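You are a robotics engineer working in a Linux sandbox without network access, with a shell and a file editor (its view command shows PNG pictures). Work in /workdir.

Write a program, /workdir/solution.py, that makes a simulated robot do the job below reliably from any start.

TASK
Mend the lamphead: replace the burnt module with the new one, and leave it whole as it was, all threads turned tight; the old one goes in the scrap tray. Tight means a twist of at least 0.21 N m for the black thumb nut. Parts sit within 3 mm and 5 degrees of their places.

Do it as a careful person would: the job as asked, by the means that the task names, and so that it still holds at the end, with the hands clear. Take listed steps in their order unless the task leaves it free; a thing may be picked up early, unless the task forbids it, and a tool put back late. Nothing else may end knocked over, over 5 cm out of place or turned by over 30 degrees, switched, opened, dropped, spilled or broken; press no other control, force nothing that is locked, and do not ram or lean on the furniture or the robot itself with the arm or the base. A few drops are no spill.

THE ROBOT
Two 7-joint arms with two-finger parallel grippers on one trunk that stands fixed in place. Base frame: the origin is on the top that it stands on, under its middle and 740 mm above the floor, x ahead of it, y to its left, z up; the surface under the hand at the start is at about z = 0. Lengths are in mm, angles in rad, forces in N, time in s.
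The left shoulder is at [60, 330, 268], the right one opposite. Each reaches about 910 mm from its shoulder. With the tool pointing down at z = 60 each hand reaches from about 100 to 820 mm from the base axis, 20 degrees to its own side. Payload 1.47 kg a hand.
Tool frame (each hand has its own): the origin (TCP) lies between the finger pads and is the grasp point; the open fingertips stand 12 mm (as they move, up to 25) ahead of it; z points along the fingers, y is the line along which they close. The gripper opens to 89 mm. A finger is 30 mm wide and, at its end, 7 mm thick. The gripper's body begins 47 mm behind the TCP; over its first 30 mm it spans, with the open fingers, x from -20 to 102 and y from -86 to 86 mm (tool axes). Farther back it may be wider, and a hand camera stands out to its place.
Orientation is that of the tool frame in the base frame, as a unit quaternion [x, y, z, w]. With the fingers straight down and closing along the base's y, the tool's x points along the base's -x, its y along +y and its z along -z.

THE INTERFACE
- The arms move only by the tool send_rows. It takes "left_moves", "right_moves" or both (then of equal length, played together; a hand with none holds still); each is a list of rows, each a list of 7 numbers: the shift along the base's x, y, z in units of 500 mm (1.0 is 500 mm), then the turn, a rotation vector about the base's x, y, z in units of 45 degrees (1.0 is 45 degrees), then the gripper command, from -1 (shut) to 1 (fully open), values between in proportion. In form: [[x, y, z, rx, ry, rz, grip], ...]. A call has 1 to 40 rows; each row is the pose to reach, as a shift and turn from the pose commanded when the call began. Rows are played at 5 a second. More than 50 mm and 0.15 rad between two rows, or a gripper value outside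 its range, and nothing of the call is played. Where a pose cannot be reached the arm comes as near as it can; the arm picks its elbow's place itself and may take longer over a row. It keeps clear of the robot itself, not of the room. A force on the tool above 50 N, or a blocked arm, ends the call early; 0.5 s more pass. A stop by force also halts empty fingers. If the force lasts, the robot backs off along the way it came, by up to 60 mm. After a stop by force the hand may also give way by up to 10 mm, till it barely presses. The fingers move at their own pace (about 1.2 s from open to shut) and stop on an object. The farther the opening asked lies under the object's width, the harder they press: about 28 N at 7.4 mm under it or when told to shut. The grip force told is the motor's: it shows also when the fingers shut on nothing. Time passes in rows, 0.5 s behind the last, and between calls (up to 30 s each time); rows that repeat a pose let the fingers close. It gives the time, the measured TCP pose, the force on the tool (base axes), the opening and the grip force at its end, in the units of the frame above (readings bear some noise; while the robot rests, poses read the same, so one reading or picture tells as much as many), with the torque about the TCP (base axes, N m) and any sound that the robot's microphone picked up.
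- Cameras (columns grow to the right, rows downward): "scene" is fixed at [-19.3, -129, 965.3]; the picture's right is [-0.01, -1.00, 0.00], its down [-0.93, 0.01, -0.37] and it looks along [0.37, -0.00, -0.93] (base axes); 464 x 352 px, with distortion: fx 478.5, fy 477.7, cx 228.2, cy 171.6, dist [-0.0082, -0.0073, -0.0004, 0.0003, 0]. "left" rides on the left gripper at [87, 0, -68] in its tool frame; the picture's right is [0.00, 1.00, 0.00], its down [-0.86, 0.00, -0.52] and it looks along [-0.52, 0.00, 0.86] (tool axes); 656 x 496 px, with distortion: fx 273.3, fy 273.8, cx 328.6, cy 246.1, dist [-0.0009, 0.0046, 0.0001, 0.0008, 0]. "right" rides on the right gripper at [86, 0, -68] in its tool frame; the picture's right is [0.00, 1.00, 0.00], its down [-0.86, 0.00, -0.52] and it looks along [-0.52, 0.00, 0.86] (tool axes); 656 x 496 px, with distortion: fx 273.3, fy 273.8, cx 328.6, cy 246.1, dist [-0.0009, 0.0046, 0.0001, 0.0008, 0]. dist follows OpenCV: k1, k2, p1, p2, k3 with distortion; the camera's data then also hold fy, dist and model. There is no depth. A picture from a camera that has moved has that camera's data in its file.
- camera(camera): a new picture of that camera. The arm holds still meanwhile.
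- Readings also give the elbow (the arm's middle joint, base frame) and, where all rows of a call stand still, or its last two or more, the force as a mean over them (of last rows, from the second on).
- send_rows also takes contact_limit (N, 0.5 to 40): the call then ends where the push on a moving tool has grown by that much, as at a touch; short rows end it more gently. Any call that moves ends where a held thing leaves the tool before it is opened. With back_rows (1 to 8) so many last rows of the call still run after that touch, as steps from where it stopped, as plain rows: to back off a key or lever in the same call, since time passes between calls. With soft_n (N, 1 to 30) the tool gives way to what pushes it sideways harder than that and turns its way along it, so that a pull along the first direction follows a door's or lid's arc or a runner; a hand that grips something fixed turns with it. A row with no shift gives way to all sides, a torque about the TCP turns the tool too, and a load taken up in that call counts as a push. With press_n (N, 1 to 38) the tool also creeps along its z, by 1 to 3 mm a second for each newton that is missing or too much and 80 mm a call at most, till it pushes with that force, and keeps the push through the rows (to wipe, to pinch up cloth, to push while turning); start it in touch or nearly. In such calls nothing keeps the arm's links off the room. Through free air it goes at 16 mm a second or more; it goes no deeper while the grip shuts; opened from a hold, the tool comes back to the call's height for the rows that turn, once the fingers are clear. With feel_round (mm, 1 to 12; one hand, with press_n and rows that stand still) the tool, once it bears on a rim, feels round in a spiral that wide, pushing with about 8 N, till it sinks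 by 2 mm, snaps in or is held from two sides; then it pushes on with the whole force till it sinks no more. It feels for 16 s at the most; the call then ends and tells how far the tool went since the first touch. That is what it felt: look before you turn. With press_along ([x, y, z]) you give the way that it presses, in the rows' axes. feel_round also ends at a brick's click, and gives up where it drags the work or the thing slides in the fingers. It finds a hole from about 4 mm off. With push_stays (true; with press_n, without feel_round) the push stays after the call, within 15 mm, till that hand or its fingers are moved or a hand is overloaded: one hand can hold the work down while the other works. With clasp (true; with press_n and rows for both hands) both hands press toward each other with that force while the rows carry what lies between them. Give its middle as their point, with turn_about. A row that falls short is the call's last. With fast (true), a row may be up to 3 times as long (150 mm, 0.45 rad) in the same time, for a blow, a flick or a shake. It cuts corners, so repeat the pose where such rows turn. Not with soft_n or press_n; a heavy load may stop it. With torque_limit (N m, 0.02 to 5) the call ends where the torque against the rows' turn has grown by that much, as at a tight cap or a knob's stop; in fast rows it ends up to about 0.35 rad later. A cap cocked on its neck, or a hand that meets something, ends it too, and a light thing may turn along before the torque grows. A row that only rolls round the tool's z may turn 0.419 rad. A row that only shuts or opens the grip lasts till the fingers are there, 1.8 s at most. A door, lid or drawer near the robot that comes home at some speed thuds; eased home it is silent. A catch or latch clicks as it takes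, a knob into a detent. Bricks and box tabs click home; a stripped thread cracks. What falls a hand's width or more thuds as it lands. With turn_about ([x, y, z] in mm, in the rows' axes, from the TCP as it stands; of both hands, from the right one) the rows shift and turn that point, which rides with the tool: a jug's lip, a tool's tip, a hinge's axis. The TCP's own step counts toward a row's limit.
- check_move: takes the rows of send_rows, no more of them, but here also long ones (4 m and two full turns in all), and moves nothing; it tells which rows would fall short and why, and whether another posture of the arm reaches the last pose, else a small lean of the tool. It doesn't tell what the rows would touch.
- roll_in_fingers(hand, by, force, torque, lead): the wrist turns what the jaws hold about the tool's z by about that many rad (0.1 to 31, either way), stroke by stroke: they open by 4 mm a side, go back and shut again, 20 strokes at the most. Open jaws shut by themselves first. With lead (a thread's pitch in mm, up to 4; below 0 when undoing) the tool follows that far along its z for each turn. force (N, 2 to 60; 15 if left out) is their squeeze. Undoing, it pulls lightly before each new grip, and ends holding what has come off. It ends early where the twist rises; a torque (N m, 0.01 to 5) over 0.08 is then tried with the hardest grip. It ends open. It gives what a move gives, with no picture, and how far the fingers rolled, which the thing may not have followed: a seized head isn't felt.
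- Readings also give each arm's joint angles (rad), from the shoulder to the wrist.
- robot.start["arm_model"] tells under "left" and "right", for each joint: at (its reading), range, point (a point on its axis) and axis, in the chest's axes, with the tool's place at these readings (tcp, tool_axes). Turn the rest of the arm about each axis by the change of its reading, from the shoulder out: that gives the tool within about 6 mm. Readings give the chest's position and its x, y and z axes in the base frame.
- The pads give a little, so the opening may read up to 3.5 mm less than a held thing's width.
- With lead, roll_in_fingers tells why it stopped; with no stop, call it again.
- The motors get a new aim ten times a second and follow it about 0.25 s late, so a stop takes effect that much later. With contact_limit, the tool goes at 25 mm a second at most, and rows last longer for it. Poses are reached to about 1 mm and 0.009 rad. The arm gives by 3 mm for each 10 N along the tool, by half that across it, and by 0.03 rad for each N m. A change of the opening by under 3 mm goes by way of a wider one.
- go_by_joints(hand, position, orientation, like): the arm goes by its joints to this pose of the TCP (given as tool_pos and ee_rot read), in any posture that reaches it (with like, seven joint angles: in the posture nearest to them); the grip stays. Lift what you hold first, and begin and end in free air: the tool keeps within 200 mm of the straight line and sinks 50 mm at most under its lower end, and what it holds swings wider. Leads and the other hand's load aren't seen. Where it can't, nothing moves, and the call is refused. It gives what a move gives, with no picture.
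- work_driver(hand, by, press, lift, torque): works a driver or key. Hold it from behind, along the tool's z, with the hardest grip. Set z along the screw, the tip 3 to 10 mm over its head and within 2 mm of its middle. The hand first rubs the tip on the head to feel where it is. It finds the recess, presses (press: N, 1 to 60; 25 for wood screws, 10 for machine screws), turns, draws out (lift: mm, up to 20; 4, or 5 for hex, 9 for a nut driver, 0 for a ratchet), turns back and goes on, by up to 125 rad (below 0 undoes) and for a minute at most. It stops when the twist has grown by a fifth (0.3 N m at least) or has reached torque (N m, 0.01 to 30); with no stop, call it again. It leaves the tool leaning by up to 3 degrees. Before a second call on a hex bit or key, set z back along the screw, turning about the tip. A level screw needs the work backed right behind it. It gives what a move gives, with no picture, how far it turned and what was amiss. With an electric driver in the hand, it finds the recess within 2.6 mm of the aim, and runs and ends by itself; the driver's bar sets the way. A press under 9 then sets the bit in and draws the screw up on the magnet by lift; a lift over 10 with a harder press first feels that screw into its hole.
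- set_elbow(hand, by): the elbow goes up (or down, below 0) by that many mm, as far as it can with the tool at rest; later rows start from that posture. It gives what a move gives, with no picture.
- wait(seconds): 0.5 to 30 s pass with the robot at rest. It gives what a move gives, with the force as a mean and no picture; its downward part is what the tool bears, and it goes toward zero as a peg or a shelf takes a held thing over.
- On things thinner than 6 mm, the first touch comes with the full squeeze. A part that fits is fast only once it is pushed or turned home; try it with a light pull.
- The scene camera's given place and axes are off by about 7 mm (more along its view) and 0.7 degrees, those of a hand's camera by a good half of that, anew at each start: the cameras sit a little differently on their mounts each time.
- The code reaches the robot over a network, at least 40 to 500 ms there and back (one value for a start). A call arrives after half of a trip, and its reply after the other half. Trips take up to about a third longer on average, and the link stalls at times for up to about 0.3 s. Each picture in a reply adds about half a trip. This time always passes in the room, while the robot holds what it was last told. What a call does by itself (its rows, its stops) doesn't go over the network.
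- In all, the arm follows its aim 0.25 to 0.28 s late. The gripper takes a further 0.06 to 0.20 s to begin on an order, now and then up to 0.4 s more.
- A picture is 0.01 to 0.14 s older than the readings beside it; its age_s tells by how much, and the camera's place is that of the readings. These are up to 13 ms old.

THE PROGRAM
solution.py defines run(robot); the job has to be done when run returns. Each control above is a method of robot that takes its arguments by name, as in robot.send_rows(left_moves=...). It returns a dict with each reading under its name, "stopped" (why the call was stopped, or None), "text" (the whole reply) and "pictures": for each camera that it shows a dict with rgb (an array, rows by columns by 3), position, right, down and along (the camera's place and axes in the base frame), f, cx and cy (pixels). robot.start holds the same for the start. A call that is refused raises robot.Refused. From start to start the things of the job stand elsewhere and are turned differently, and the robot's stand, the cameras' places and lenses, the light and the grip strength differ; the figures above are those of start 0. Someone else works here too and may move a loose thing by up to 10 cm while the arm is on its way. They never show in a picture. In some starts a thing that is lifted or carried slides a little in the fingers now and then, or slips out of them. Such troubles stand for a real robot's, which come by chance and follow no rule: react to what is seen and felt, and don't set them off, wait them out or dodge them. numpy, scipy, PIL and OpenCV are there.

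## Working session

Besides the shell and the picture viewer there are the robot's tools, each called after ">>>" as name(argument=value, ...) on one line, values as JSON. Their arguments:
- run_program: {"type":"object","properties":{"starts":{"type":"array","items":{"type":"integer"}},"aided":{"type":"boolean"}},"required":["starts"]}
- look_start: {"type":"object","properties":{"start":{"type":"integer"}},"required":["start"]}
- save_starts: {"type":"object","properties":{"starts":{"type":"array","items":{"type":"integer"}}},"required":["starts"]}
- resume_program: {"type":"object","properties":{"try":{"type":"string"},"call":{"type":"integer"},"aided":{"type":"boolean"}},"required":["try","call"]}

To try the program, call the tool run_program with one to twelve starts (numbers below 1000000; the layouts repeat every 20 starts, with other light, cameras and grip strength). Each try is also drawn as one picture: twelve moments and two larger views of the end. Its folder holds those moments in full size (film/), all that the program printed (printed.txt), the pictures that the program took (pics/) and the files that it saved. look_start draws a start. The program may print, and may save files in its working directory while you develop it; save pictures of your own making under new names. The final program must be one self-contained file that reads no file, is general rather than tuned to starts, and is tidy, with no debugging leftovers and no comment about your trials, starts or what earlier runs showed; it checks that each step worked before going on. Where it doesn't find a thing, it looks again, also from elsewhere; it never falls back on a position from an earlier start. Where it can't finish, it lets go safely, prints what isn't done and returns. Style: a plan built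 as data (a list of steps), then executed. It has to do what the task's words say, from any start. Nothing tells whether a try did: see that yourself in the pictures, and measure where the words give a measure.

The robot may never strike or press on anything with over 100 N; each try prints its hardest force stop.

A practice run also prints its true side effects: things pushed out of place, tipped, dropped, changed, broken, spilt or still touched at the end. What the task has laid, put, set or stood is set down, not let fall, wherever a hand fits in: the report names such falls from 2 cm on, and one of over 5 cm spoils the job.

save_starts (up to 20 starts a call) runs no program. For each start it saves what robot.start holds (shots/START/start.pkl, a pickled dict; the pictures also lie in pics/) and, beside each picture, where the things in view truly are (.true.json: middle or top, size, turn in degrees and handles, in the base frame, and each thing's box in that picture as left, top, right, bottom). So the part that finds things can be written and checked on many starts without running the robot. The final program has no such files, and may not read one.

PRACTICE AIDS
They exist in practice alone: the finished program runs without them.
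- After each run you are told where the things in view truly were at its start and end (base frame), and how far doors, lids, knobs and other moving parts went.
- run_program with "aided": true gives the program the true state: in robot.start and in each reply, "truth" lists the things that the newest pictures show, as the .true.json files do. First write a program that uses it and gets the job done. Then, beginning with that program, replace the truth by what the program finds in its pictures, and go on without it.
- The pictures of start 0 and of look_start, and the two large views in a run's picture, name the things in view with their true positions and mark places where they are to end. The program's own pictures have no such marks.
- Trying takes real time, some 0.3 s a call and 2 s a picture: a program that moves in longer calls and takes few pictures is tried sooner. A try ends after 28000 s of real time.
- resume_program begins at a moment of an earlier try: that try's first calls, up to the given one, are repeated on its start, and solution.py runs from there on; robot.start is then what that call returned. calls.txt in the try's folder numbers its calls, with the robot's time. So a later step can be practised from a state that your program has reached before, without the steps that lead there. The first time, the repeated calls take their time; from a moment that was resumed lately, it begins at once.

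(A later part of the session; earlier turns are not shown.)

```bash
cd /workdir; cat src/c_arm.py src/d_bench.py
```

```text
# ---------------------------------------------------------------- moving

def gripper_points(opening):
    """Points on the underside of the gripper, its camera and the wrist, in the hand's frame."""
    inner, tip = opening / 2, fingertip(opening)
    profile = ((0, -tip), (8, -tip), (15, 0), (28, 18), (35, 33))
    fingers = [(x, side * (inner + y), z) for x in (-15, 0, 15) for side in (-1, 1) for y, z in profile]
    return np.r_[fingers, slab(-20, 20, inner + 42, 47), slab(-104, -20, 25, 47),
                 slab(-110, 45, 75, 77), slab(-80, 80, 80, 170)]


class Arm:
    def __init__(self, robot, name):
        self.robot, self.name, self.reply = robot, name, robot.start
        self.side = 1 if name == "left" else -1
        self.shoulder = frame(60, 330 * self.side)
        self.parking = frame(330, 600 * self.side, 380, -self.side * PI / 2)
        self.camera = Camera(inv(self.pose) @ camera_pose(robot.start["pictures"][name]))
        self.grip = 1.0
        self.load = None      # the thing that it holds
        self.hold = None      # and that thing's pose in the hand
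        self.misses = []      # goals of which it fell short

    def read(self, key):
        return np.array(self.reply[f"{self.name}_{key}"], float)

    @property
    def pose(self):
        pose = frame(*self.read("tool_pos"))
        pose[:3, :3] = Rotation.from_quat(self.read("ee_rot")).as_matrix() * (-1, 1, -1)
        return pose

    @property
    def opening(self):
        return float(self.read("opening"))

    @property
    def elbow_sags(self):
        return self.read("elbow")[2] < 470

    def look(self):
        return View(self.camera, self.robot.camera(camera=self.name)["pictures"][self.name], self.pose, self.opening)

    def bearing(self, pose):
        x, y = (pose - self.shoulder)[:2, 3]
        return np.arctan2(y, x)

    def winding(self, pose):
        """How far the wrist is wound at a pose: 0 with the camera away from the shoulder."""
        return wrap(self.bearing(pose) - yaw_of(pose) + PI)

    def wound(self, pose, winding):
        """The upright hand at this place with the wrist wound so far."""
        return frame(*pose[:3, 3], self.bearing(pose) + PI - winding)

    def turn_to(self, goal):
        """The turn about the upright that leads to the goal without passing the wrist's end."""
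        here, joint = self.pose, -self.side * self.read("joint angles")[6]
        winding = joint + wrap(self.winding(here) - joint)
        return wrap(self.bearing(goal) - self.bearing(here)) + winding - self.winding(goal)

    def handy(self, poses):
        """Those of the poses that the wrist allows, the handiest first."""
        poses = [pose for pose in poses if abs(self.winding(pose)) < 2.75 and apart(pose, self.shoulder) < 780]
        return sorted(poses, key=lambda pose: abs(self.winding(pose)) + 0.3 * abs(self.turn_to(pose)))

    def rows(self, start, poses):
        rows, turn = [], np.zeros(3)
        for pose in poses:
            shift, short = np.split(gap(start, pose), 2)
            long = short * (1 - 2 * PI / (norm(short) + 1e-9))
            turn = long if norm(long - turn) < norm(short - turn) and norm(turn) > 1 else short
            rows.append([*(shift / 500).tolist(), *(turn / (PI / 4)).tolist(), self.grip])
        return {f"{self.name}_moves": rows}

    def has_missed(self, pose):
        """Whether the arm has fallen short before with its wrist about here."""
        return any(apart(pose @ frame(z=100), miss @ frame(z=100)) < 10 for miss in self.misses)

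    def can_follow(self, poses):
        try:
            return "fall short" not in self.robot.check_move(**self.rows(self.pose, poses))["text"]
        except self.robot.Refused:
            return False

    def move(self, *waypoints, step=30.0, **limits):
        """Go through the waypoints; gives why the move was stopped, if it was."""
        poses = [self.pose]
        for goal in waypoints:
            start, way = poses[-1], gap(poses[-1], goal)
            count = int(max(norm(way[:3]) / step, norm(way[3:]) / 0.14)) + 1
            poses += [shifted(start, way * (i + 1) / count) for i in range(count)]
        poses.append(poses[-1])
        for first in range(0, len(poses) - 1, 21):
            self.reply = self.robot.send_rows(**self.rows(poses[first], poses[first + 1:first + 22]), **limits)
            self.check_load()
            if self.reply["stopped"]:
                return self.reply["stopped"]
            miss = gap(self.pose, poses[first:first + 22][-1])
            if norm(miss[:3]) > 10 or norm(miss[3:]) > 0.1:
                self.misses.append(poses[-1])
                raise Trouble(f"the {self.name} hand fell short of its goal")
        return None

    def go(self, *waypoints, **manner):
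        """A move through free air."""
        stopped = self.move(*waypoints, **manner)
        if stopped:
            raise Trouble(f"the {self.name} hand was stopped: {stopped}")

    def go_by_joints(self, goal):
        """Swing to a pose in free air, back into a posture like the first."""
        turn = Rotation.from_matrix(goal[:3, :3] * (-1, 1, -1))
        self.reply = self.robot.go_by_joints(hand=self.name, position=goal[:3, 3].tolist(), orientation=turn.as_quat().tolist(),
                                             like=[*self.robot.start[f"{self.name}_joint angles"][:6], 0.0])

    def settle(self, goal, tolerance=0.35):
        """Go to a pose close by, and correct until the readings agree with it."""
        for gain in (1.0, 0.8, 0.8, 0.7, 0.7, 0.6):
            miss = gap(self.pose, goal)
            if norm(miss * (1, 1, 0.4, 30, 60, 90)) < tolerance * 1.4:
                return
            self.go(shifted(self.pose, miss * gain), step=12)

    def feel_to(self, goal, limit, step=4.0):
        """Move slowly toward a pose; tells whether a touch ended the move."""
        return bool(self.move(goal, step=step, contact_limit=limit))

    def lift(self, height):
        """Draw the hand straight up, easing past whatever rubs."""
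        top = self.pose[2, 3] + height
        for _ in range(4):
            if not self.feel_to(raised(self.pose, top - self.pose[2, 3]), 14, step=5):
                return
        raise Trouble(f"the {self.name} hand is caught and cannot rise")

    def spread(self, opening):
        """Ask for an opening; the fingers follow during the next move."""
        self.grip = float(np.clip(opening / 44.5 - 1, -1, 1))

    def set_fingers(self, opening):
        self.spread(opening)
        self.reply = self.robot.send_rows(**self.rows(self.pose, [self.pose] * 3))

    def pinch(self, thing):
        """Shut the fingers and make sure that what is between them is as wide as the thing."""
        self.set_fingers(0)
        if abs(self.opening - thing.shape.width + 0.5) > 3:
            found, thing.place = self.opening, "lost"
            self.set_fingers(thing.shape.width + 16)
            raise Trouble(f"the fingers shut to {found:.0f} mm, not on the {thing.name}")

    def close_on(self, thing):
        self.pinch(thing)
        self.take_up(thing)

    def take_up(self, thing):
        """Note that the thing is held; the pads have centred it and turned it square to them."""
        hold = inv(self.pose) @ thing.pose
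        square = wrap(yaw_of(hold), thing.shape.symmetry) if thing.shape.symmetry else 0
        self.hold = frame(yaw=-square) @ hold
        self.hold[1, 3] = 0
        self.load, thing.place = thing, "hand"

    def release(self, place):
        thing, self.load = self.load, None
        thing.place, thing.pose = place, self.pose @ self.hold
        self.set_fingers(thing.shape.width + 14)

    def check_load(self):
        thing = self.load
        if thing:
            thing.pose = self.pose @ self.hold
            if self.opening < thing.shape.width - 5:
                self.load, thing.place = None, "lost"
                raise Trouble(f"the {thing.name} slipped out of the fingers")

    def roll(self, by, torque):
        """Turn a nut along its thread; gives how far the fingers rolled and why they stopped."""
        self.reply = self.robot.roll_in_fingers(hand=self.name, by=by, force=15, torque=torque,
                                                lead=float(np.copysign(THREAD_PITCH, by)))
        self.spread(self.opening if self.opening > NUT.width + 4 else 0)
        return abs(self.reply.get("fingers rolled", 0)), self.reply["stopped"] or ""

    def raise_elbow(self):
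        self.reply = self.robot.set_elbow(hand=self.name, by=300)
        self.check_load()



# ---------------------------------------------------------------- the bench

CELL = 5.0
GROUND = lattice(np.arange(0, 800, CELL), np.arange(-800, 800, CELL), 0)
HOVER = 42.0                  # height over a grasp from which the hand takes its last look
REST = Shape(190, 80, 0)      # the room kept for a plate that lies across the two nuts
FOLDED = 220.0                # a low hand nearer to its shoulder than this folds the elbow to its end
LOW = 36.0                    # height at which things are carried over the bare table


def read_map(cells, points):
    """What a map over GROUND says at these points."""
    places = np.moveaxis((points - GROUND[0, 0])[..., :2] / CELL, -1, 0)
    return ndimage.map_coordinates(cells.astype(float), places, order=1)


def off_robot(points):
    """How far points lie from the robot's columns."""
    return np.min([norm(points[..., :2] - middle, axis=-1) - radius for middle, radius in ROBOT_BODY], 0)


def footprint(shape):
    return slab(-shape.length / 2, shape.length / 2, shape.width / 2, 0)


class Bench:
    """What is known of the table and of all that stands on it."""

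    def __init__(self):
        self.things = {thing.name: thing for thing in (
            Thing("first nut", NUT, (STUDS[0], 90.0), guises=FALLEN_NUTS),
            Thing("second nut", NUT, (STUDS[1], 90.0), guises=FALLEN_NUTS),
            Thing("hood", HOOD, (0.0, 79.0)),
            Thing("lens plate", LENS, (0.0, 70.0)),
            Thing("reflector", REFLECTOR, (0.0, 58.0)),
            Thing("burnt module", BURNT, guises=(ON_EDGE, FACE_DOWN)),
            Thing("new module", MODULE, place="table", guises=(ON_EDGE, FACE_DOWN)),
            Thing("scrap tray", TRAY, place="table"))}
        self.nuts = [self.things["first nut"], self.things["second nut"]]
        self.lamp = None
        self.rest = None      # where the nuts are laid, as far apart as on the lamphead
        self.fixtures = []    # poses and shapes of the wall and the leaflet
        self.bare = np.ones(GROUND.shape[:2], bool)      # where there is table, with nothing unknown on it

    def seat(self, thing):
        return self.lamp @ frame(thing.seat[0], 0, thing.seat[1])

    def rest_for(self, nut):
        return self.rest @ frame(nut.seat[0])

    def set_lamp(self, hood):
        self.lamp = upright(hood, 0)
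        for thing in self.things.values():
            if thing.seat and thing.place == "lamp":
                thing.pose = self.seat(thing)

    def bodies(self, skip):
        yield from self.fixtures
        if self.lamp is not None:
            yield from ((self.lamp @ frame(x), shape) for x, shape in LAMP_BODY)
        for thing in self.things.values():
            if thing.pose is not None and thing.place not in ("hand", "lost") and thing not in skip:
                yield thing.pose, thing.shape

    def heights(self, points, margin, skip=()):
        """The height of what stands within the margin of each point."""
        top = np.zeros(points.shape[:-1])
        for pose, shape in self.bodies(skip):
            x, y, _ = np.moveaxis(carry(inv(upright(pose, 0)), points), -1, 0)
            height = np.minimum(shape.height, shape.slope * np.maximum(y + shape.width / 2 + margin, 0.01))
            height += pose[2, 3] + pose[2, 0] * x + pose[2, 1] * y
            top = np.maximum(top, np.where(shape.depth(x, y) < margin, height, 0))
        return top

    def screen(self, skip):
        """A test for points that lie off the table, under other things, or behind them as seen from an eye."""
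        def screened(eye, points):
            hidden = (self.heights(points, 4, skip) > max(points[0, 0, 2] - 12, 0)) | (read_map(self.bare, points) < 0.5)
            for z in (25, 40, 55, 75, 100, 150, 220):
                if points[0, 0, 2] < z < eye[2]:
                    between = cast(eye, points, z)
                    hidden |= (self.heights(between, 3, skip) > z) | (off_robot(between) < 5)
            return hidden
        return screened

    def is_clear(self, hand, opening, skip):
        """Whether the gripper keeps off everything at this pose."""
        points = carry(hand, gripper_points(opening))
        tops = self.heights(points, 4, skip)
        return np.all(points[:, 2] > np.where(tops > 0, tops + 2.5, 0))

    def tippings(self, arm, thing, pose):
        """Leaned grasps that can give a toppled module a quarter turn, with the shape and pose that it then counts as having."""
        lying = thing.shape
        turned = thing.guises[0] if lying is ON_EDGE else ON_EDGE
        for heading in (0,) if lying is ON_EDGE else lying.turns():
            middle = pose @ frame(z=lying.height / 2, yaw=heading)
            for turn, lean, after in ((0, PI / 3, PI / 6), (PI, -PI / 6, PI / 3)):
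                ahead, up = (max(17 * np.sin(abs(angle)) - shape.height / 2, 0) for angle, shape in ((after, turned), (lean, lying)))
                grasp = middle @ frame(ahead, 0, up, turn) @ pitched(lean) @ frame(z=fingertip(lying.width))
                if arm.handy([grasp]) and self.is_clear(grasp, lying.width + 22, [thing]):
                    yield grasp, turned, middle @ pitched(PI / 2) @ frame(z=-turned.height / 2)

    def routes(self, arm, goal, start=None):
        """Ways to the goal, or to a place over it, that pass over everything: (effort, waypoints), the least first.

        The effort is the length of the way, counted many times over where it has to be high.
        """
        here, turn = (arm.pose, arm.turn_to(goal)) if start is None else (start, arm.turn_to(goal) - arm.turn_to(start))
        terrain = np.maximum(self.heights(GROUND, 14) + 18, LOW)
        load = carry(arm.hold, footprint(arm.load.shape)) if arm.load else np.zeros((0, 3))
        body = np.r_[load, gripper_points(arm.opening if arm.load else max(arm.opening, 44.5 * (arm.grip + 1)))]

        def route(bow, lead):
            count = int(np.clip(max((apart(here, goal) + 2 * norm(bow)) / 22, abs(turn) / 0.11), 1, 34))
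            shares = np.linspace(0, 1, count + 1)
            bulge = np.sin(PI * shares)
            places = here[:2, 3] + np.outer(shares, (goal - here)[:2, 3]) + np.outer(bulge, bow)
            yaws = yaw_of(here) + turn * (shares + lead * bulge)
            leans = np.outer(1 - shares, lean_of(here)) + np.outer(shares, lean_of(goal))
            poses = [frame(*place, 0, yaw) @ twist([0, 0, 0, *lean]) for place, yaw, lean in zip(places, yaws, leans)]
            points = np.array([carry(pose, body) for pose in poses])
            needs = (np.maximum(read_map(terrain, points), LOW) - points[..., 2]).max(1)
            folded = np.sqrt(np.maximum(FOLDED ** 2 - ((places - arm.shoulder[:2, 3]) ** 2).sum(1), 0))
            needs[1:-1] = np.maximum(needs, folded + 20)[1:-1]
            line = np.linspace(here[2, 3], goal[2, 3], count + 1)
            zs = np.maximum(ndimage.maximum_filter1d(needs, 3), line.min() if arm.load else line)
            zs[0], zs[-1] = max(zs[0], line[0]), max(zs[-1], line[-1])
            zs = np.minimum(np.maximum.accumulate(zs), np.maximum.accumulate(zs[::-1])[::-1])
            if zs.max() > max(400, line.max()) or np.any(off_robot(points[1:, :len(load)]) < 10):
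                return np.inf, []
            effort = (norm(np.diff(places, axis=0), axis=1) + 30 * abs(np.diff(yaws))) @ (zs * needs)[1:] / 60 ** 2
            return effort, [raised(pose, z) for pose, z in zip(poses, zs)] + [raised(poses[-1], max(needs[-1], line[-1]))]

        bows = [(0, 0), (70, 0), (150, 0)] + [(-70, 0), (0, 90), (0, -90)] * bool(arm.load)
        found = [min((route(bow, lead) for lead in (0, 0.3, -0.3)), key=lambda way: way[0]) for bow in bows]
        return sorted((way for way in found if way[1]), key=lambda way: way[0])

    def places(self, thing, arm, taker, heading, count=14):
        """Free places for a thing, with the hand turned so far from it, and what speaks against each: the best first."""
        shape = thing.shape
        free = self.bare & (self.heights(GROUND, 4) == 0)
        if self.rest is not None:
            free &= REST.depth(*np.moveaxis(carry(inv(self.rest), GROUND), -1, 0)[:2]) > 0
        room = ndimage.distance_transform_edt(np.pad(free, 1))[1:-1, 1:-1] * CELL
        room = np.minimum(room, off_robot(GROUND) - 30)
        middles = GROUND[::4, ::4].reshape(-1, 3)
        cost = np.zeros(len(middles))
        for user in {arm, taker}:
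            cost += 4 * np.maximum(abs(norm(middles - user.shoulder[:3, 3], axis=1) - 410) - 120, 0)
            cost += 4 * np.maximum(300 - norm(middles - user.shoulder[:3, 3] * (1, -1, 1), axis=1), 0)
        bearings = np.arctan2(*(middles - arm.shoulder[:3, 3]).T[1::-1])
        home = self.rest if shape.is_plate and self.rest is not None else thing.pose
        cost += norm(middles[:, :2] - home[:2, 3], axis=1) / 2
        if home is self.rest:
            folded = norm(GROUND - arm.shoulder[:3, 3], axis=-1) < FOLDED
            terrain = np.maximum(self.heights(GROUND, 45, [thing, *self.nuts]), 100 * folded)
            ways = middles + np.linspace(0, 1, 24)[:, None, None] * (home[:3, 3] - middles)
            cost += 35 * np.sqrt(read_map(terrain, ways).max(0))
        choices = []
        for yaw in np.arange(12) * PI / 6:
            spine = carry(frame(yaw=yaw), lattice(np.linspace(-0.5, 0.5, 7) * (shape.length - shape.width), [0], 0))
            around = read_map(room, middles + spine).min(0) - shape.width / 2
            winding = abs(wrap(bearings - yaw - heading + PI))
            total = cost - 5 * np.minimum(around, 60) + 15 * winding + 30 * abs(wrap(yaw - yaw_of(home), shape.symmetry or 2 * PI))
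            choices += [(total[i], i, yaw) for i in np.flatnonzero((around > 32) & (winding < 2.2))]
        offered = []
        for total, i, yaw in sorted(choices):
            pose = frame(*middles[i], yaw)
            if all(apart(pose, other) > 45 for _, other in offered):
                if self.is_clear(pose @ frame(z=shape.grip, yaw=heading), shape.width + 30, [thing]):
                    offered.append((total, pose))
            if len(offered) == count:
                break
        return offered

    def over_rest(self, arm):
        """Poses of the hand that lay its plate across the two nuts, the nearest first."""
        thing = arm.load
        hands = arm.handy([self.rest @ frame(z=NUT.height, yaw=turn) @ inv(arm.hold) for turn in thing.shape.turns()])
        hands = [hand for hand in hands if self.is_clear(raised(hand, -UNDERCUT), thing.shape.width + 14, [thing])]
        return sorted(hands, key=lambda hand: abs(arm.turn_to(hand)))

    def spots(self, arm, taker):
        """Poses of the hand that set its load down where the taker can get at it again, the best first.

        From the table a plate is held by the fingertips only, so its way on to the rest counts most.
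        """
        thing, rated = arm.load, []
        rests = self.over_rest(arm) if thing.shape.is_plate and arm is taker else []
        for cost, place in self.places(thing, arm, taker, -yaw_of(arm.hold)):
            if thing.shape is not thing.guises[0] and not any(self.tippings(taker, thing, place)):
                cost += 1000
            hands = [place @ frame(yaw=turn) @ inv(arm.hold) for turn in thing.shape.turns()[:1 + thing.shape.is_plate]]
            for hand in arm.handy(hands):
                ways = self.routes(arm, raised(hand, 20))
                if ways and self.is_clear(raised(hand, UNDERCUT + 3), thing.shape.width + 14, [thing]):
                    effort = ways[0][0]
                    if rests:
                        rest = min(rests, key=lambda rest: abs(arm.turn_to(rest) - arm.turn_to(hand)))
                        onward = self.routes(arm, raised(rest, 20), raised(hand, 12))
                        effort = effort / 4 + (1.5 * onward[0][0] if onward else 5000)
                    rated.append((cost + effort, hand))
        return [hand for _, hand in sorted(rated, key=lambda rating: rating[0])]

    def block(self, pose, shape):
        """Keep this part of the table out of use."""
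        self.fixtures.append((upright(pose, 0), shape))
```

```bash
cd /workdir; sed -n 1,340p src/e_job.py
```

```text
# ---------------------------------------------------------------- the job

class Job:
    def __init__(self, robot):
        self.arms = [Arm(robot, "left"), Arm(robot, "right")]
        self.main, self.helper = self.arms
        self.bench = Bench()
        self.things = self.bench.things
        self.survey_shifts = cycle((0, 40, -40))

    # ---- getting about

    def travel(self, arm, goal, hover=0.0):
        """Go to the height `hover` over the goal, if there is a way there and on to the goal itself."""
        for _, route in self.bench.routes(arm, raised(goal, hover))[:4]:
            if arm.can_follow(route + [goal, raised(goal, HOVER + 20)] * bool(hover)):
                arm.go(*route, step=24 if arm.load else 36)
                if arm.elbow_sags:
                    arm.raise_elbow()
                return True
        return False

    def approach(self, arm, goals, hover=0.0):
        """Travel to the first of the goals that is in reach; gives that goal."""
        for goal in goals:
            self.park(self.helper if arm is self.main else self.main)
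            if self.travel(arm, goal, hover):
                return goal
        return None

    def reach(self, arm, goals, what, hover=0.0):
        goal = self.approach(arm, goals, hover)
        if goal is None:
            raise Trouble(f"the {arm.name} hand finds no way to {what}")
        return goal

    def park(self, arm):
        """Move a hand up and aside, out of the other's way."""
        if norm(gap(arm.pose, arm.parking)[:3]) > 20 and not self.travel(arm, arm.parking):
            arm.go(upright(arm.pose, arm.parking[2, 3]))
            if not self.travel(arm, arm.parking):
                arm.go_by_joints(arm.parking)

    # ---- looking

    def look_at(self, arm, pose, height, aside=0.0):
        """A picture of a place from about this height; aside turns the hand from its handiest heading."""
        radius = np.clip(apart(pose, arm.shoulder), 270, 590)
        stand = arm.shoulder @ frame(yaw=arm.bearing(pose)) @ frame(radius, 0, height)
        stand[0, 3] = max(stand[0, 3], 190)
        first = np.clip(arm.winding(arm.pose), -1.4, 1.4) + aside
        windings = [wrap(first + more, 4.6) for more in (0, -0.8, 0.8, -1.6, 1.6)]
        self.reach(arm, (arm.wound(stand, w) @ frame(x=25) for w in windings), "a view")
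        return arm.look()

    def sight(self, thing, view, reach):
        """Whether the view shows the thing lying flat near its last place; if so, its pose is renewed."""
        shape = thing.shape
        pose, score = upright(thing.pose, 0), 1.0
        if shape is not ON_EDGE:
            pose, score = search([view], shape, pose, reach, self.bench.screen([thing]))
        if score > 0.45:
            pose, score = refine_level([view], shape, pose)
        if score > 0.45:
            thing.pose = pose
        return score > 0.45

    def likeliest(self, thing, shape, views, around, reach, rejected=()):
        """The best match for a thing that shows this shape, on the table or on top of something."""
        screen = self.bench.screen([thing])

        def screened(eye, points):
            return np.any([screen(eye, points)] + [norm(points[..., :2] - pose[:2, 3], axis=-1) < 25 for pose in rejected], 0)

        floors = (0, 15, 35, 65, 95) if shape.is_plate else (0, 12.5) if shape.core else (0,)
        matches = [search(views, shape, upright(around, z), reach, screened) for z in floors]
        return max(matches, key=lambda match: match[1] - match[0][2, 3] / 600)

    def measure(self, thing, views, around):
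        """Whether close views show the thing, in any of its guises; if so, its pose is renewed."""
        fits = []
        for shape in thing.guises:
            pose, score = self.likeliest(thing, shape, views, around, 60 if shape.is_plate else 10)
            pose, support = refine_resting(views, shape, pose) if score > 0.3 and shape is not TRAY else (pose, score)
            fits.append((score * support * (pose[2, 3] > -2.5), shape, pose))
        quality, shape, pose = max(fits, key=lambda fit: fit[0])
        if quality > 0.3:
            thing.place, thing.shape, thing.pose = "table", shape, facing_top(views, pose) if shape is ON_EDGE else pose
        return quality > 0.3

    def seek(self, thing, arm):
        """Look for a loose thing round its last place, ever more widely; tells whether it was found."""
        rejected = []
        if not arm.load:
            arm.spread(89)
        for height, reach in ((170, 130), (220, 170), (260, 210), (260, 250), (300, 290), (300, 290)):
            view = self.look_at(arm, thing.pose, height, 1.5)
            pose, score = max((self.likeliest(thing, shape, [view], thing.pose, reach, rejected)
                               for shape in thing.guises if shape is not ON_EDGE), key=lambda match: match[1])
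            if score > 0.35:
                if self.measure(thing, [self.look_at(arm, pose, 130 + max(pose[2, 3], 20), 1.5) for _ in range(3)], pose):
                    return True
                rejected.append(pose)
        return False

    def find(self, thing, arm):
        if not self.seek(thing, arm):
            raise Trouble(f"the {thing.name} is nowhere to be seen")

    def retrace(self, thing):
        """Find a part that has got away: on the table, or else back on its seat if it was near there."""
        seat = self.bench.seat(thing)
        threaded = apart(thing.pose, seat) < 4 and seat[2, 3] + 1 < thing.pose[2, 3] < STUD_TOP - 3 and thing.shape.is_plate
        if threaded or not self.seek(thing, self.main):
            if apart(thing.pose, seat) > 120:
                raise Trouble(f"the {thing.name} is nowhere to be seen")
            thing.place, thing.shape, thing.pose = "lamp", thing.guises[0], seat

    def check_hold(self, arm, resting=False):
        """Measure how the load sits in the hand: while it rests, how far along; when lifted, how far it has slid down."""
        shape, view = arm.load.shape.held_mark or arm.load.shape, arm.look()
        spread = (4, 0.1, 5, 0.002, 0.1, 0.003) if shape.is_plate else (4 if resting else 0.2, 0.01, 0.05 if resting else 5, 1e-5, 1e-5, 1e-5)
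        square = frame(*arm.hold[:3, 3]) @ twist([0, 0, 0, *carry(frame(yaw=yaw_of(arm.hold)), lean_of(arm.hold))])
        pose, support = max((refine([view], shape, raised(view.hand @ square, -drop), spread, reach=16)
                             for drop in (0, 10)[:2 - resting]), key=lambda fit: round(fit[1] * 5))
        if support > 0.35:
            arm.hold = inv(view.hand) @ pose @ inv(square) @ arm.hold
            arm.check_load()
        return support > 0.35

    # ---- picking up and setting down

    def grasps(self, arm, thing, leans, shifts):
        """Poses of the open hand round a loose thing that touch nothing else."""
        shape = thing.shape
        for along, up in shifts:
            for lean in leans:
                low = max(shape.grip - fingertip(shape.width) + up, 15 * np.sin(abs(lean)))
                tips = twist([along, 0, low, 0, lean, 0]) @ frame(z=fingertip(shape.width))
                hands = [thing.pose @ frame(yaw=turn) @ tips for turn in shape.turns()]
                hands = [hand for hand in arm.handy(hands) if not arm.has_missed(hand)]
                yield from [hand for hand in hands if self.bench.is_clear(hand, shape.width + 22, [thing])][:3]

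    def pick_up(self, thing, arm, grasp):
        """Go down round a loose thing, shut the fingers on it and lift it a little."""
        arm.settle(raised(grasp, 22), 0.7)
        if arm.feel_to(grasp, 4):
            thing.place = "lost"
            raise Trouble(f"the fingers met something beside the {thing.name}")
        if arm.pose[2, 3] > grasp[2, 3] + 0.8:
            arm.feel_to(grasp, 4)
        arm.close_on(thing)
        if thing.shape is thing.guises[0]:
            self.check_hold(arm, resting=True)
        arm.lift(12)

    def take(self, thing, arm, leans=(0,), shifts=((0, 0),)):
        """Pick a loose thing up; False where this hand cannot get at it."""
        shape = thing.shape
        for _ in range(5):
            arm.spread(shape.width + 22)
            grasp = self.approach(arm, self.grasps(arm, thing, leans, shifts), HOVER)
            if grasp is None:
                return False
            expected = thing.pose
            if lies_flat(expected) and not self.sight(thing, arm.look(), 110):
                self.find(thing, arm)
                if thing.shape is not shape:
                    break
            elif apart(expected, thing.pose) < 8 and abs(yaw_of(inv(expected) @ thing.pose)) < 0.15:
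                self.pick_up(thing, arm, thing.pose @ inv(expected) @ grasp)
                return True
        raise Trouble(f"the {thing.name} does not keep its place")

    def hand_over(self, thing, taker):
        """Move a thing that the taker cannot grasp squarely to a place where it can."""
        giver = self.helper if taker is self.main else self.main
        leans = (0.25, -0.25, 0.45, -0.45)
        alongs = (0, 35, -35, 65, -65) if thing.shape.is_plate else (0, 7, -7)
        shifts = [(along, up) for up in (0, 3.5) for along in alongs]
        for arm, manner in ((taker, (0,)), (giver, (0,)), (taker, leans), (giver, leans)):
            if self.take(thing, arm, manner, shifts):
                return self.lay_aside(arm, taker)
        raise Trouble(f"neither hand can get at the {thing.name}")

    def turn_over(self, thing):
        """Give a toppled module a quarter turn: grasp it leaning one way and set it down leaning the other."""
        arm = self.main
        arm.spread(thing.shape.width + 22)
        for grasp, shape, pose in self.bench.tippings(arm, thing, thing.pose):
            if self.approach(arm, [grasp], HOVER) is not None:
                self.pick_up(thing, arm, grasp)
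                thing.shape, arm.hold = shape, inv(grasp) @ pose
                arm.check_load()
                return self.lay_aside(arm, arm)
        self.hand_over(thing, arm)

    def fetch(self, thing, arm):
        """Get a loose thing squarely into this hand."""
        if thing.place == "lost":
            self.retrace(thing)
        if thing.place == "lamp":
            return self.unscrew(thing) if thing.shape is NUT else self.lift_off(thing)
        for _ in range(6):
            if thing.shape is not thing.guises[0]:
                self.turn_over(thing)
            elif lies_flat(thing.pose) and self.take(thing, arm):
                return
            else:
                self.hand_over(thing, arm)
        raise Trouble(f"the {arm.name} hand cannot get at the {thing.name}")

    def set_down(self, arm, hand, place):
        """Lower the load by touch to where it should rest, and let go of it there."""
        thing, floor = arm.load, TRAY_FLOOR if place == "tray" else 0
        on_fingertips = floor + fingertip(arm.opening)
        arm.settle(raised(hand, arm.pose[2, 3] - hand[2, 3]), 1.5)
        arm.feel_to(raised(hand, max(-4, on_fingertips - 1.5 - hand[2, 3])), 3, step=3)
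        if arm.pose[2, 3] > max(hand[2, 3], on_fingertips) + 8:
            if place == "table":
                self.bench.block(hand, thing.shape)
            raise Trouble(f"the {thing.name} met something on the way down")
        arm.release(place)
        thing.pose = upright(thing.pose, floor)
        arm.go(raised(arm.pose, HOVER + 10))

    def lay_aside(self, arm, taker):
        """Set the load down on the table: a nut at its end of the rest if that is free, all else on any free place."""
        thing, bench, hands = arm.load, self.bench, []
        if thing.shape is NUT and not bench.heights(bench.rest_for(thing)[None, :3, 3], 30).any():
            hands = arm.handy([bench.rest_for(thing) @ frame(yaw=turn) @ inv(arm.hold) for turn in NUT.turns()])
            hands = [hand for hand in hands if bench.is_clear(hand, NUT.width + 24, [thing])][:4]
        hand = self.approach(arm, hands, hover=20)
        if hand is None:
            hand = self.reach(arm, bench.spots(arm, taker), f"a free place for the {thing.name}", hover=20)
        spot = hand @ arm.hold
        if thing.shape.is_plate:
            self.check_hold(arm)
        self.set_down(arm, spot @ inv(arm.hold), "table")
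        if not self.sight(thing, arm.look(), 60):
            self.find(thing, arm)

    def check_rest(self):
        """Whether the nuts lie ready as a rest for a plate; one that has strayed is laid back."""
        arm, bench = self.main, self.bench
        view = self.look_at(arm, bench.rest, 180)
        for nut in bench.nuts:
            if nut.place == "lost" or not self.sight(nut, view, 110):
                self.find(nut, arm)
        for nut in bench.nuts:
            if apart(nut.pose, bench.rest_for(nut)) > 8:
                self.fetch(nut, arm)
                self.lay_aside(arm, arm)
        return all(apart(nut.pose, bench.rest_for(nut)) < 8 for nut in bench.nuts)

    def grip_deeper(self, arm):
        """Lay a plate across the two nuts for a moment, so that the fingers can take it with more than their tips."""
        thing = arm.load
        hand = self.approach(arm, self.bench.over_rest(arm), hover=20)
        if hand is None:
            return
        lying = hand @ arm.hold
        self.check_hold(arm)
        hand = lying @ inv(arm.hold)
        arm.settle(raised(hand, 12), 1.0)
        if arm.feel_to(raised(hand, -5), 3) and abs(self.underside() - NUT.height) < 4:
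            arm.release("table")
            thing.pose = upright(thing.pose, NUT.height)
            arm.feel_to(upright(arm.pose, NUT.height + thing.shape.grip - UNDERCUT), 4)
            arm.close_on(thing)
            self.check_hold(arm, resting=True)
        arm.lift(15)

    # ---- at the lamphead

    def lower_over(self, thing, hands):
        """Bring the open fingers round a part that sits in the lamphead."""
        arm = self.main
        arm.spread(thing.shape.width + (16 if thing.shape is NUT else 24))
        grasp = self.reach(arm, hands, f"the {thing.name}", hover=20)
        arm.settle(raised(grasp, 20), 0.5)
        if arm.feel_to(grasp, 5):
            raise Trouble(f"the fingers met something beside the {thing.name}")

    def across_lamp(self, poses):
        """Of a part's poses, those at which the fingers close across the lamphead."""
        return [pose for pose in poses if abs(np.sin(yaw_of(pose) - yaw_of(self.bench.lamp))) < 0.5]

    def lift_off(self, thing):
        arm = self.main
        hands = [thing.pose @ frame(z=thing.shape.grip - UNDERCUT * thing.shape.is_plate, yaw=turn) for turn in thing.shape.turns()]
        self.lower_over(thing, arm.handy(self.across_lamp(hands)))
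        arm.close_on(thing)
        arm.lift(STUD_TOP + 8 - thing.pose[2, 3] if thing.shape.is_plate else 22)

    def at_stud(self, nut):
        """Poses of the hand round a nut that sits on its stud."""
        grasp = self.bench.seat(nut) @ frame(z=NUT.grip)
        return [self.main.wound(grasp, winding) for winding in (0, 0.7, -0.7, 1.4, -1.4)]

    def unscrew(self, nut):
        """Turn a nut off its stud. The fingers go back down as it climbs, to end with a deep grip."""
        arm = self.main
        self.lower_over(nut, self.at_stud(nut))
        height = arm.pose[2, 3]
        arm.pinch(nut)
        for _ in range(7):
            _, stopped = arm.roll(-31, torque=0.6)
            if stopped and abs(arm.opening - NUT.width) < 3:
                nut.pose = arm.pose @ frame(z=NUT_FREE - arm.pose[2, 3])
                arm.take_up(nut)
                arm.lift(16)
                return self.unwind(arm)
            if stopped:
                break
            arm.feel_to(raised(arm.pose, height + 2 - arm.pose[2, 3]), 4)
        raise Trouble(f"the {nut.name} does not come off ({stopped or 'it turns on and on'})")

    def unwind(self, arm):
        """Turn the wrist back after rolling and bring the elbow up again."""
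        self.approach(arm, [arm.wound(arm.pose, 0)])
        arm.raise_elbow()

    def bring_over_seat(self, thing, seats, entry):
        """Carry the load to just over the height `entry` at its seat; gives the pose that it is to have."""
        arm = self.main
        hands = [upright(seat, entry) @ inv(arm.hold) for seat in seats]
        seat = self.reach(arm, hands, f"the seat of the {thing.name}", hover=12) @ arm.hold
        if not self.check_hold(arm) or thing.shape is NUT and arm.hold[2, 3] < -NUT.grip - 5:
            raise Trouble(f"the {thing.name} has slid in the fingers")
        return upright(seat, thing.seat[1])

    def underside(self):
        return (self.main.pose @ self.main.hold)[2, 3]

    # ---- the steps of the plan

    def survey(self):
        """Look the table over from both sides and find the things on it."""
```

```bash
cd /workdir; sed -n 341,660p src/e_job.py
```

```text
        bench, views, shift = self.bench, [], next(self.survey_shifts)
        for arm in self.arms:
            arm.go(upright(arm.pose, arm.parking[2, 3]))
        for arm in self.arms:
            self.park(arm)
        for arm in self.arms:
            own = [arm.look()]
            for x, y, yaw in ((350, 330, -PI / 2), (350, 100, PI), (300, 50, PI / 2)):
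                if self.approach(arm, [frame(x + shift, y * arm.side, arm.parking[2, 3], yaw * arm.side)]) is not None:
                    own.append(arm.look())
            arm.camera.learn_table(own)
            views += own
        bare = np.any([(value > 0.5) & seen for value, seen in (overhead(view, "table", GROUND) for view in views)], 0)
        bare = ~ndimage.binary_opening(~bare)
        leaflet, score = find_leaflet(GROUND, bare)
        back = GROUND[bare.mean(1) > 0.2, 0, 0].max(initial=600)
        bench.fixtures = [(frame(back + WALL.length / 2), WALL)] + [(leaflet, LEAFLET)] * int(score > 0.7)
        for name, z in (("hood", self.things["hood"].seat[1]), ("scrap tray", 0), ("new module", 0)):
            thing = self.things[name]
            pose, score = search(views, thing.shape, frame(350, 0, z, -PI / 2), 620, bench.screen([thing]) if not z else None)
            if score < 0.35:
                raise Trouble(f"the {name} is nowhere to be seen")
            thing.pose = pose
            if z:
                bench.set_lamp(pose)
        bench.bare = bare | (bench.heights(GROUND, 30) > 0)
        module = self.things["new module"].pose
        self.main, self.helper = sorted(self.arms, key=lambda arm: apart(arm.shoulder, bench.lamp) + 0.1 * apart(arm.shoulder, module))

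    def measure_lamp(self):
        """Find the lamphead's exact pose, and the camera's error with it, from views all round the hood."""
        arm, hood = self.main, self.things["hood"]
        arm.spread(89)
        views = []
        wide = [frame(60 * (-1) ** (i // 2), 0, 200, i * PI / 4) for i in range(8)]
        close = [frame(0, 0, 150 if i % 2 else 112, i * PI / 2) for i in range(4)]
        for stands, order in ((wide, 1), (close, -1)):
            hands = [self.bench.lamp @ stand for stand in stands]
            for hand in sorted(arm.handy(hands), key=lambda hand: order * arm.winding(hand)):
                if self.approach(arm, [hand]) is not None:
                    views.append(arm.look())
            if len(views) < 4:
                raise Trouble("too few views of the lamphead are in reach")
            pose, support = refine_level(views, HOOD, hood.pose, reach=16, calibrate=True)
            if support < 0.6:
                raise Trouble("the hood's outline does not fit the pictures")
            self.bench.set_lamp(pose)
        arm.camera.doubt = 0.01

    def choose_rest(self):
        """Pick the place for the nuts: close to the lamphead, and with room for the plates in easy reach of it."""
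        bench, hood, rated = self.bench, self.things["hood"], []
        bench.rest = None
        for cost, rest in bench.places(hood, self.main, self.main, 0, count=30):
            bench.rest = rest
            if all(apart(bench.rest_for(nut), self.main.shoulder) > FOLDED + 15 for nut in bench.nuts):
                costs = [cost for cost, _ in bench.places(hood, self.main, self.main, 0, count=20)]
                rated.append((cost + apart(rest, bench.lamp) + 3 * np.mean(costs or [1000]), rest))
        if not rated:
            raise Trouble("there is no room on the table")
        bench.rest = min(rated, key=lambda rating: rating[0])[1]

    def remove(self, name):
        """Take a nut or a plate off the lamphead and lay it on the table."""
        thing = self.things[name]
        if thing.place == "lost":
            self.retrace(thing)
        if thing.place != "table":
            self.fetch(thing, self.main)
            self.lay_aside(self.main, self.main)
        elif not lies_flat(thing.pose):
            self.hand_over(thing, self.main)

    def nest_brightness(self):
        """How white the tops of the three modules are."""
        arm, lamp = self.main, self.bench.lamp
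        arm.spread(70)
        self.reach(arm, arm.handy([lamp @ frame(z=150, yaw=yaw) @ frame(x=45) for yaw in np.arange(4) * PI / 2]), "a view of the modules")
        view = arm.look()
        rim = np.array([(x, y, NEST_FLOOR + MODULE.height) for x in (-13, 0, 13) for y in (-13, 0, 13) if x or y])
        return [np.median(view.sample(view.measure("white"), carry(lamp @ frame(x), rim))) for x in NESTS]

    def spot_burnt(self):
        whiteness = self.nest_brightness()
        darkest, second = np.sort(whiteness)[:2]
        if darkest > 0.2 or second < 0.5:
            raise Trouble("the modules do not show which one is burnt")
        burnt = self.things["burnt module"]
        burnt.seat = self.things["new module"].seat = (NESTS[int(np.argmin(whiteness))], NEST_FLOOR)
        burnt.pose = self.bench.seat(burnt)

    def over_tray_floor(self, view, pose):
        """Whether the view shows the scrap tray all round this place."""
        value, seen = overhead(view, TRAY.tone, carry(upright(pose, TRAY_FLOOR), disc(60).outline()[0]))
        return seen.sum() > 8 and np.mean(value[seen] > 0.3) > 0.7

    def lies_in_tray(self, view):
        """Whether the view shows the burnt module in the scrap tray."""
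        tray = self.things["scrap tray"].pose
        pose, score = search([view], SCRAPPED, upright(tray, TRAY_FLOOR), 40,
                             lambda eye, points: TRAY.depth(*np.moveaxis(carry(inv(tray), points), -1, 0)[:2]) > 0)
        return score > 0.3 and self.over_tray_floor(view, pose)

    def scrap(self, name):
        """Take the burnt module out and set it down in the scrap tray."""
        thing, tray = self.things[name], self.things["scrap tray"]
        if thing.place == "lost" and apart(thing.pose, tray.pose) < 150:
            nearest = min(self.arms, key=lambda arm: apart(arm.shoulder, tray.pose))
            self.find(tray, nearest)
            if self.lies_in_tray(self.look_at(nearest, tray.pose, 110)):
                thing.place, thing.pose = "tray", tray.pose
                return
        for arm in (self.main, self.helper):
            if self.main.load:
                self.lay_aside(self.main, arm)
            self.fetch(thing, arm)
            for _ in range(3):
                floors = [tray.pose @ frame(z=TRAY_FLOOR, yaw=turn) @ inv(arm.hold) for turn in np.arange(8) * PI / 4]
                hand = self.approach(arm, arm.handy(floors)[:3], hover=50)
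                if hand is None:
                    break
                if self.over_tray_floor(arm.look(), tray.pose):
                    self.set_down(arm, hand, "tray")
                    if self.lies_in_tray(arm.look()):
                        return
                    thing.place = "lost"
                    raise Trouble(f"the {name} is not to be seen in the tray")
                self.find(tray, arm)
        raise Trouble("neither hand can get at the scrap tray")

    def nest(self, name):
        """Set the new module into the empty nest."""
        arm, thing = self.main, self.things[name]
        self.remove(name)
        self.fetch(thing, arm)
        hands = [self.bench.seat(thing) @ frame(yaw=turn) @ inv(arm.hold) for turn in MODULE.turns()]
        seats = [hand @ arm.hold for hand in arm.handy(self.across_lamp(hands))]
        seat = self.bring_over_seat(thing, seats, NEST_FLOOR + MODULE.height)
        hand = seat @ inv(arm.hold)
        arm.settle(raised(hand, MODULE.height + 4))
        on_fingertips = NEST_RIM + fingertip(MODULE.width)

        def is_down(slack):
            return self.underside() < NEST_FLOOR + slack or arm.pose[2, 3] < on_fingertips + 0.7

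        arm.feel_to(raised(hand, on_fingertips - 3.5 - hand[2, 3]), 4, step=2.5)
        if not is_down(1.5) and self.underside() < NEST_RIM + 3:
            arm.move(arm.pose, press_n=8, feel_round=3)
        if not is_down(2.5):
            raise Trouble(f"the {name} does not go down into its nest")
        arm.release("lamp")
        thing.pose = seat
        arm.lift(35)
        thing.pose, support = refine_level([arm.look()], MODULE, seat)
        if support < 0.45 or apart(thing.pose, seat) > 1.8 or abs(yaw_of(inv(seat) @ thing.pose)) > 0.06:
            raise Trouble(f"the {name} does not sit squarely in its nest")

    def stack(self, name):
        """Thread a plate onto the two studs and lower it to its seat, if it can be the way round it was."""
        arm, thing = self.main, self.things[name]
        self.remove(name)
        ready = self.check_rest()
        self.fetch(thing, arm)
        if ready:
            self.grip_deeper(arm)
        seats = [self.bench.seat(thing) @ frame(yaw=turn) for turn in thing.shape.turns()]
        seat = self.bring_over_seat(thing, [seat for seat in seats if arm.handy([seat @ inv(arm.hold)])], STUD_TOP)
        for along, across in ((0, 0), (0, 0), (1.2, 0), (-1.2, 0), (0, 1.2), (0, -1.2)):
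            hand = seat @ frame(along, across) @ inv(arm.hold)
            arm.settle(raised(hand, STUD_TOP + 4 - thing.seat[1]))
            arm.feel_to(raised(hand, STUD_TOP - 8 - thing.seat[1]), 9, step=2)
            height = STUD_TOP + 1
            while thing.seat[1] + 0.8 < self.underside() < height - 2.5:
                height = self.underside()
                arm.feel_to(raised(arm.pose, thing.seat[1] - 3 - height), 9)
            if self.underside() < thing.seat[1] + 2.2:
                arm.release("lamp")
                thing.pose = seat
                return arm.lift(18)
            arm.lift(STUD_TOP + 14 - self.underside())
            if not self.check_hold(arm):
                break
        raise Trouble(f"the {name} does not go onto the studs")

    def start_nut(self, nut):
        """Set a nut onto the beginning of its stud's thread."""
        arm = self.main
        self.fetch(nut, arm)
        seat = self.bring_over_seat(nut, [hand @ arm.hold for hand in self.at_stud(nut)], STUD_TOP)
        over = upright(self.bench.seat(nut), STUD_TOP + 3) @ frame(yaw=yaw_of(seat) - yaw_of(self.bench.lamp))
        for along, across in ((0, 0), (1.2, 0), (-1.2, 0), (0, 1.2), (0, -1.2)):
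            hand = over @ frame(along, across) @ inv(arm.hold)
            arm.settle(hand, 0.3)
            arm.feel_to(raised(hand, -13), 5, step=1.5)
            if self.underside() >= STUD_TOP - 4.5:
                arm.move(arm.pose, press_n=6, feel_round=2.5)
            if self.underside() < STUD_TOP - 4.5:
                nut.place, nut.pose, arm.load = "lamp", upright(over, self.underside()), None
                return
            arm.lift(hand[2, 3] - arm.pose[2, 3])
        raise Trouble(f"the {nut.name} does not go onto its stud")

    def screw_on(self, name):
        """Put a nut on its stud and turn it down until it is tight on the hood."""
        arm, nut = self.main, self.things[name]
        self.remove(name)
        self.start_nut(nut)
        left, stopped = (STUD_TOP - 4 - nut.seat[1]) / THREAD_PITCH * 2 * PI, ""
        for _ in range(7):
            rolled, stopped = arm.roll(float(np.clip(left, 1, 31)), TIGHT)
            left -= rolled
            if stopped or left < 0.5:
                break
        if "torque" not in stopped:
            raise Trouble(f"the {name} did not come tight ({stopped or 'the twist never rose'})")
        arm.lift(25)
        self.unwind(arm)
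        seat = self.bench.seat(nut)
        nut.pose, support = refine([arm.look()], NUT, raised(seat, 1), (0.2, 0.2, 4, 1e-5, 1e-5, 1e-5), reach=12)
        if support < 0.35 or nut.pose[2, 3] > seat[2, 3] + 2.5:
            raise Trouble(f"the {name} has stopped short of the hood")

    def check_tight(self, name):
        """Try a nut once more: it must bear the full twist without turning on."""
        arm, nut = self.main, self.things[name]
        self.lower_over(nut, self.at_stud(nut))
        for _ in range(3):
            rolled, stopped = arm.roll(1.5, TIGHT)
            if "torque" in stopped and rolled < 0.25:
                arm.lift(25)
                return self.unwind(arm)
        raise Trouble(f"the {name} does not bear the twist")

    def inspect(self):
        """See that the hood sits in its place."""
        hood = self.things["hood"]
        self.main.spread(89)
        views = [self.look_at(self.main, hood.pose, 190, aside) for aside in (0, 1.5)]
        pose, support = refine(views, HOOD, self.bench.seat(hood), (3, 3, 3, 1e-5, 0.03, 0.05))
        miss = gap(self.bench.seat(hood), pose)
        if support < 0.6 or norm(miss[:3]) > 2.5 or norm(miss[3:]) > 0.04:
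            raise Trouble("the hood does not sit in its place")

    def clear_hands(self):
        for arm in self.arms:
            self.park(arm)

    # ---- after trouble

    def recover(self):
        """Get the hands free of the work, and empty, so that the step can begin anew."""
        for arm in self.arms:
            if not arm.load and arm.opening < NUT.width + 4:
                arm.set_fingers(NUT.width + 16)
            on_lamp = arm.load and self.bench.heights(arm.pose[None, :3, 3], 20)[0] > 50
            height = max(20, STUD_TOP + 10 - (arm.pose @ arm.hold)[2, 3]) if on_lamp else 25
            if arm.pose[2, 3] < 150 and arm.can_follow([raised(arm.pose, height)]):
                arm.lift(height)
            if arm.load:
                self.lay_aside(arm, self.main)

    def let_go(self):
        """Put down whatever is held where it is, and move the hands off."""
        for arm in self.arms:
            if arm.load:
                arm.feel_to(raised(arm.pose, -(arm.pose @ arm.hold)[2, 3] - 5), 3)
                arm.release("lost")
        self.clear_hands()


PLAN = [
    ("find the things on the table", Job.survey),
    ("measure the lamphead", Job.measure_lamp),
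    ("choose a place for the nuts", Job.choose_rest),
    ("unscrew the first nut", Job.remove, "first nut"),
    ("unscrew the second nut", Job.remove, "second nut"),
    ("take the hood off", Job.remove, "hood"),
    ("take the lens plate off", Job.remove, "lens plate"),
    ("take the reflector off", Job.remove, "reflector"),
    ("tell which module is burnt", Job.spot_burnt),
    ("put the burnt module in the scrap tray", Job.scrap, "burnt module"),
    ("set the new module in", Job.nest, "new module"),
    ("put the reflector back", Job.stack, "reflector"),
    ("put the lens plate back", Job.stack, "lens plate"),
    ("put the hood back", Job.stack, "hood"),
    ("screw the first nut on", Job.screw_on, "first nut"),
    ("screw the second nut on", Job.screw_on, "second nut"),
    ("check that the first nut is tight", Job.check_tight, "first nut"),
    ("check that the second nut is tight", Job.check_tight, "second nut"),
    ("look the lamphead over", Job.inspect),
    ("move the hands clear", Job.clear_hands),
]
ATTEMPTS = 6


def attempt(robot, what, action, *arguments):
    """Whether an action went through; says what was amiss if not."""
    try:
        action(*arguments)
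    except (Trouble, ValueError, robot.Refused) as trouble:
        print(f"{what}: {trouble}")
        return False
    return True


def run(robot):
    job = Job(robot)
    for number, (what, step, *arguments) in enumerate(PLAN):
        for _ in range(ATTEMPTS):
            if attempt(robot, what, step, job, *arguments):
                break
            any(attempt(robot, "free the hands", job.recover) for _ in range(3))
        else:
            attempt(robot, "let go", job.let_go)
            print("Not done: " + "; ".join(what for what, *_ in PLAN[number:]))
            return
    print("Done: the lamphead is mended, both nuts are tight and the burnt module is in the scrap tray.")
```

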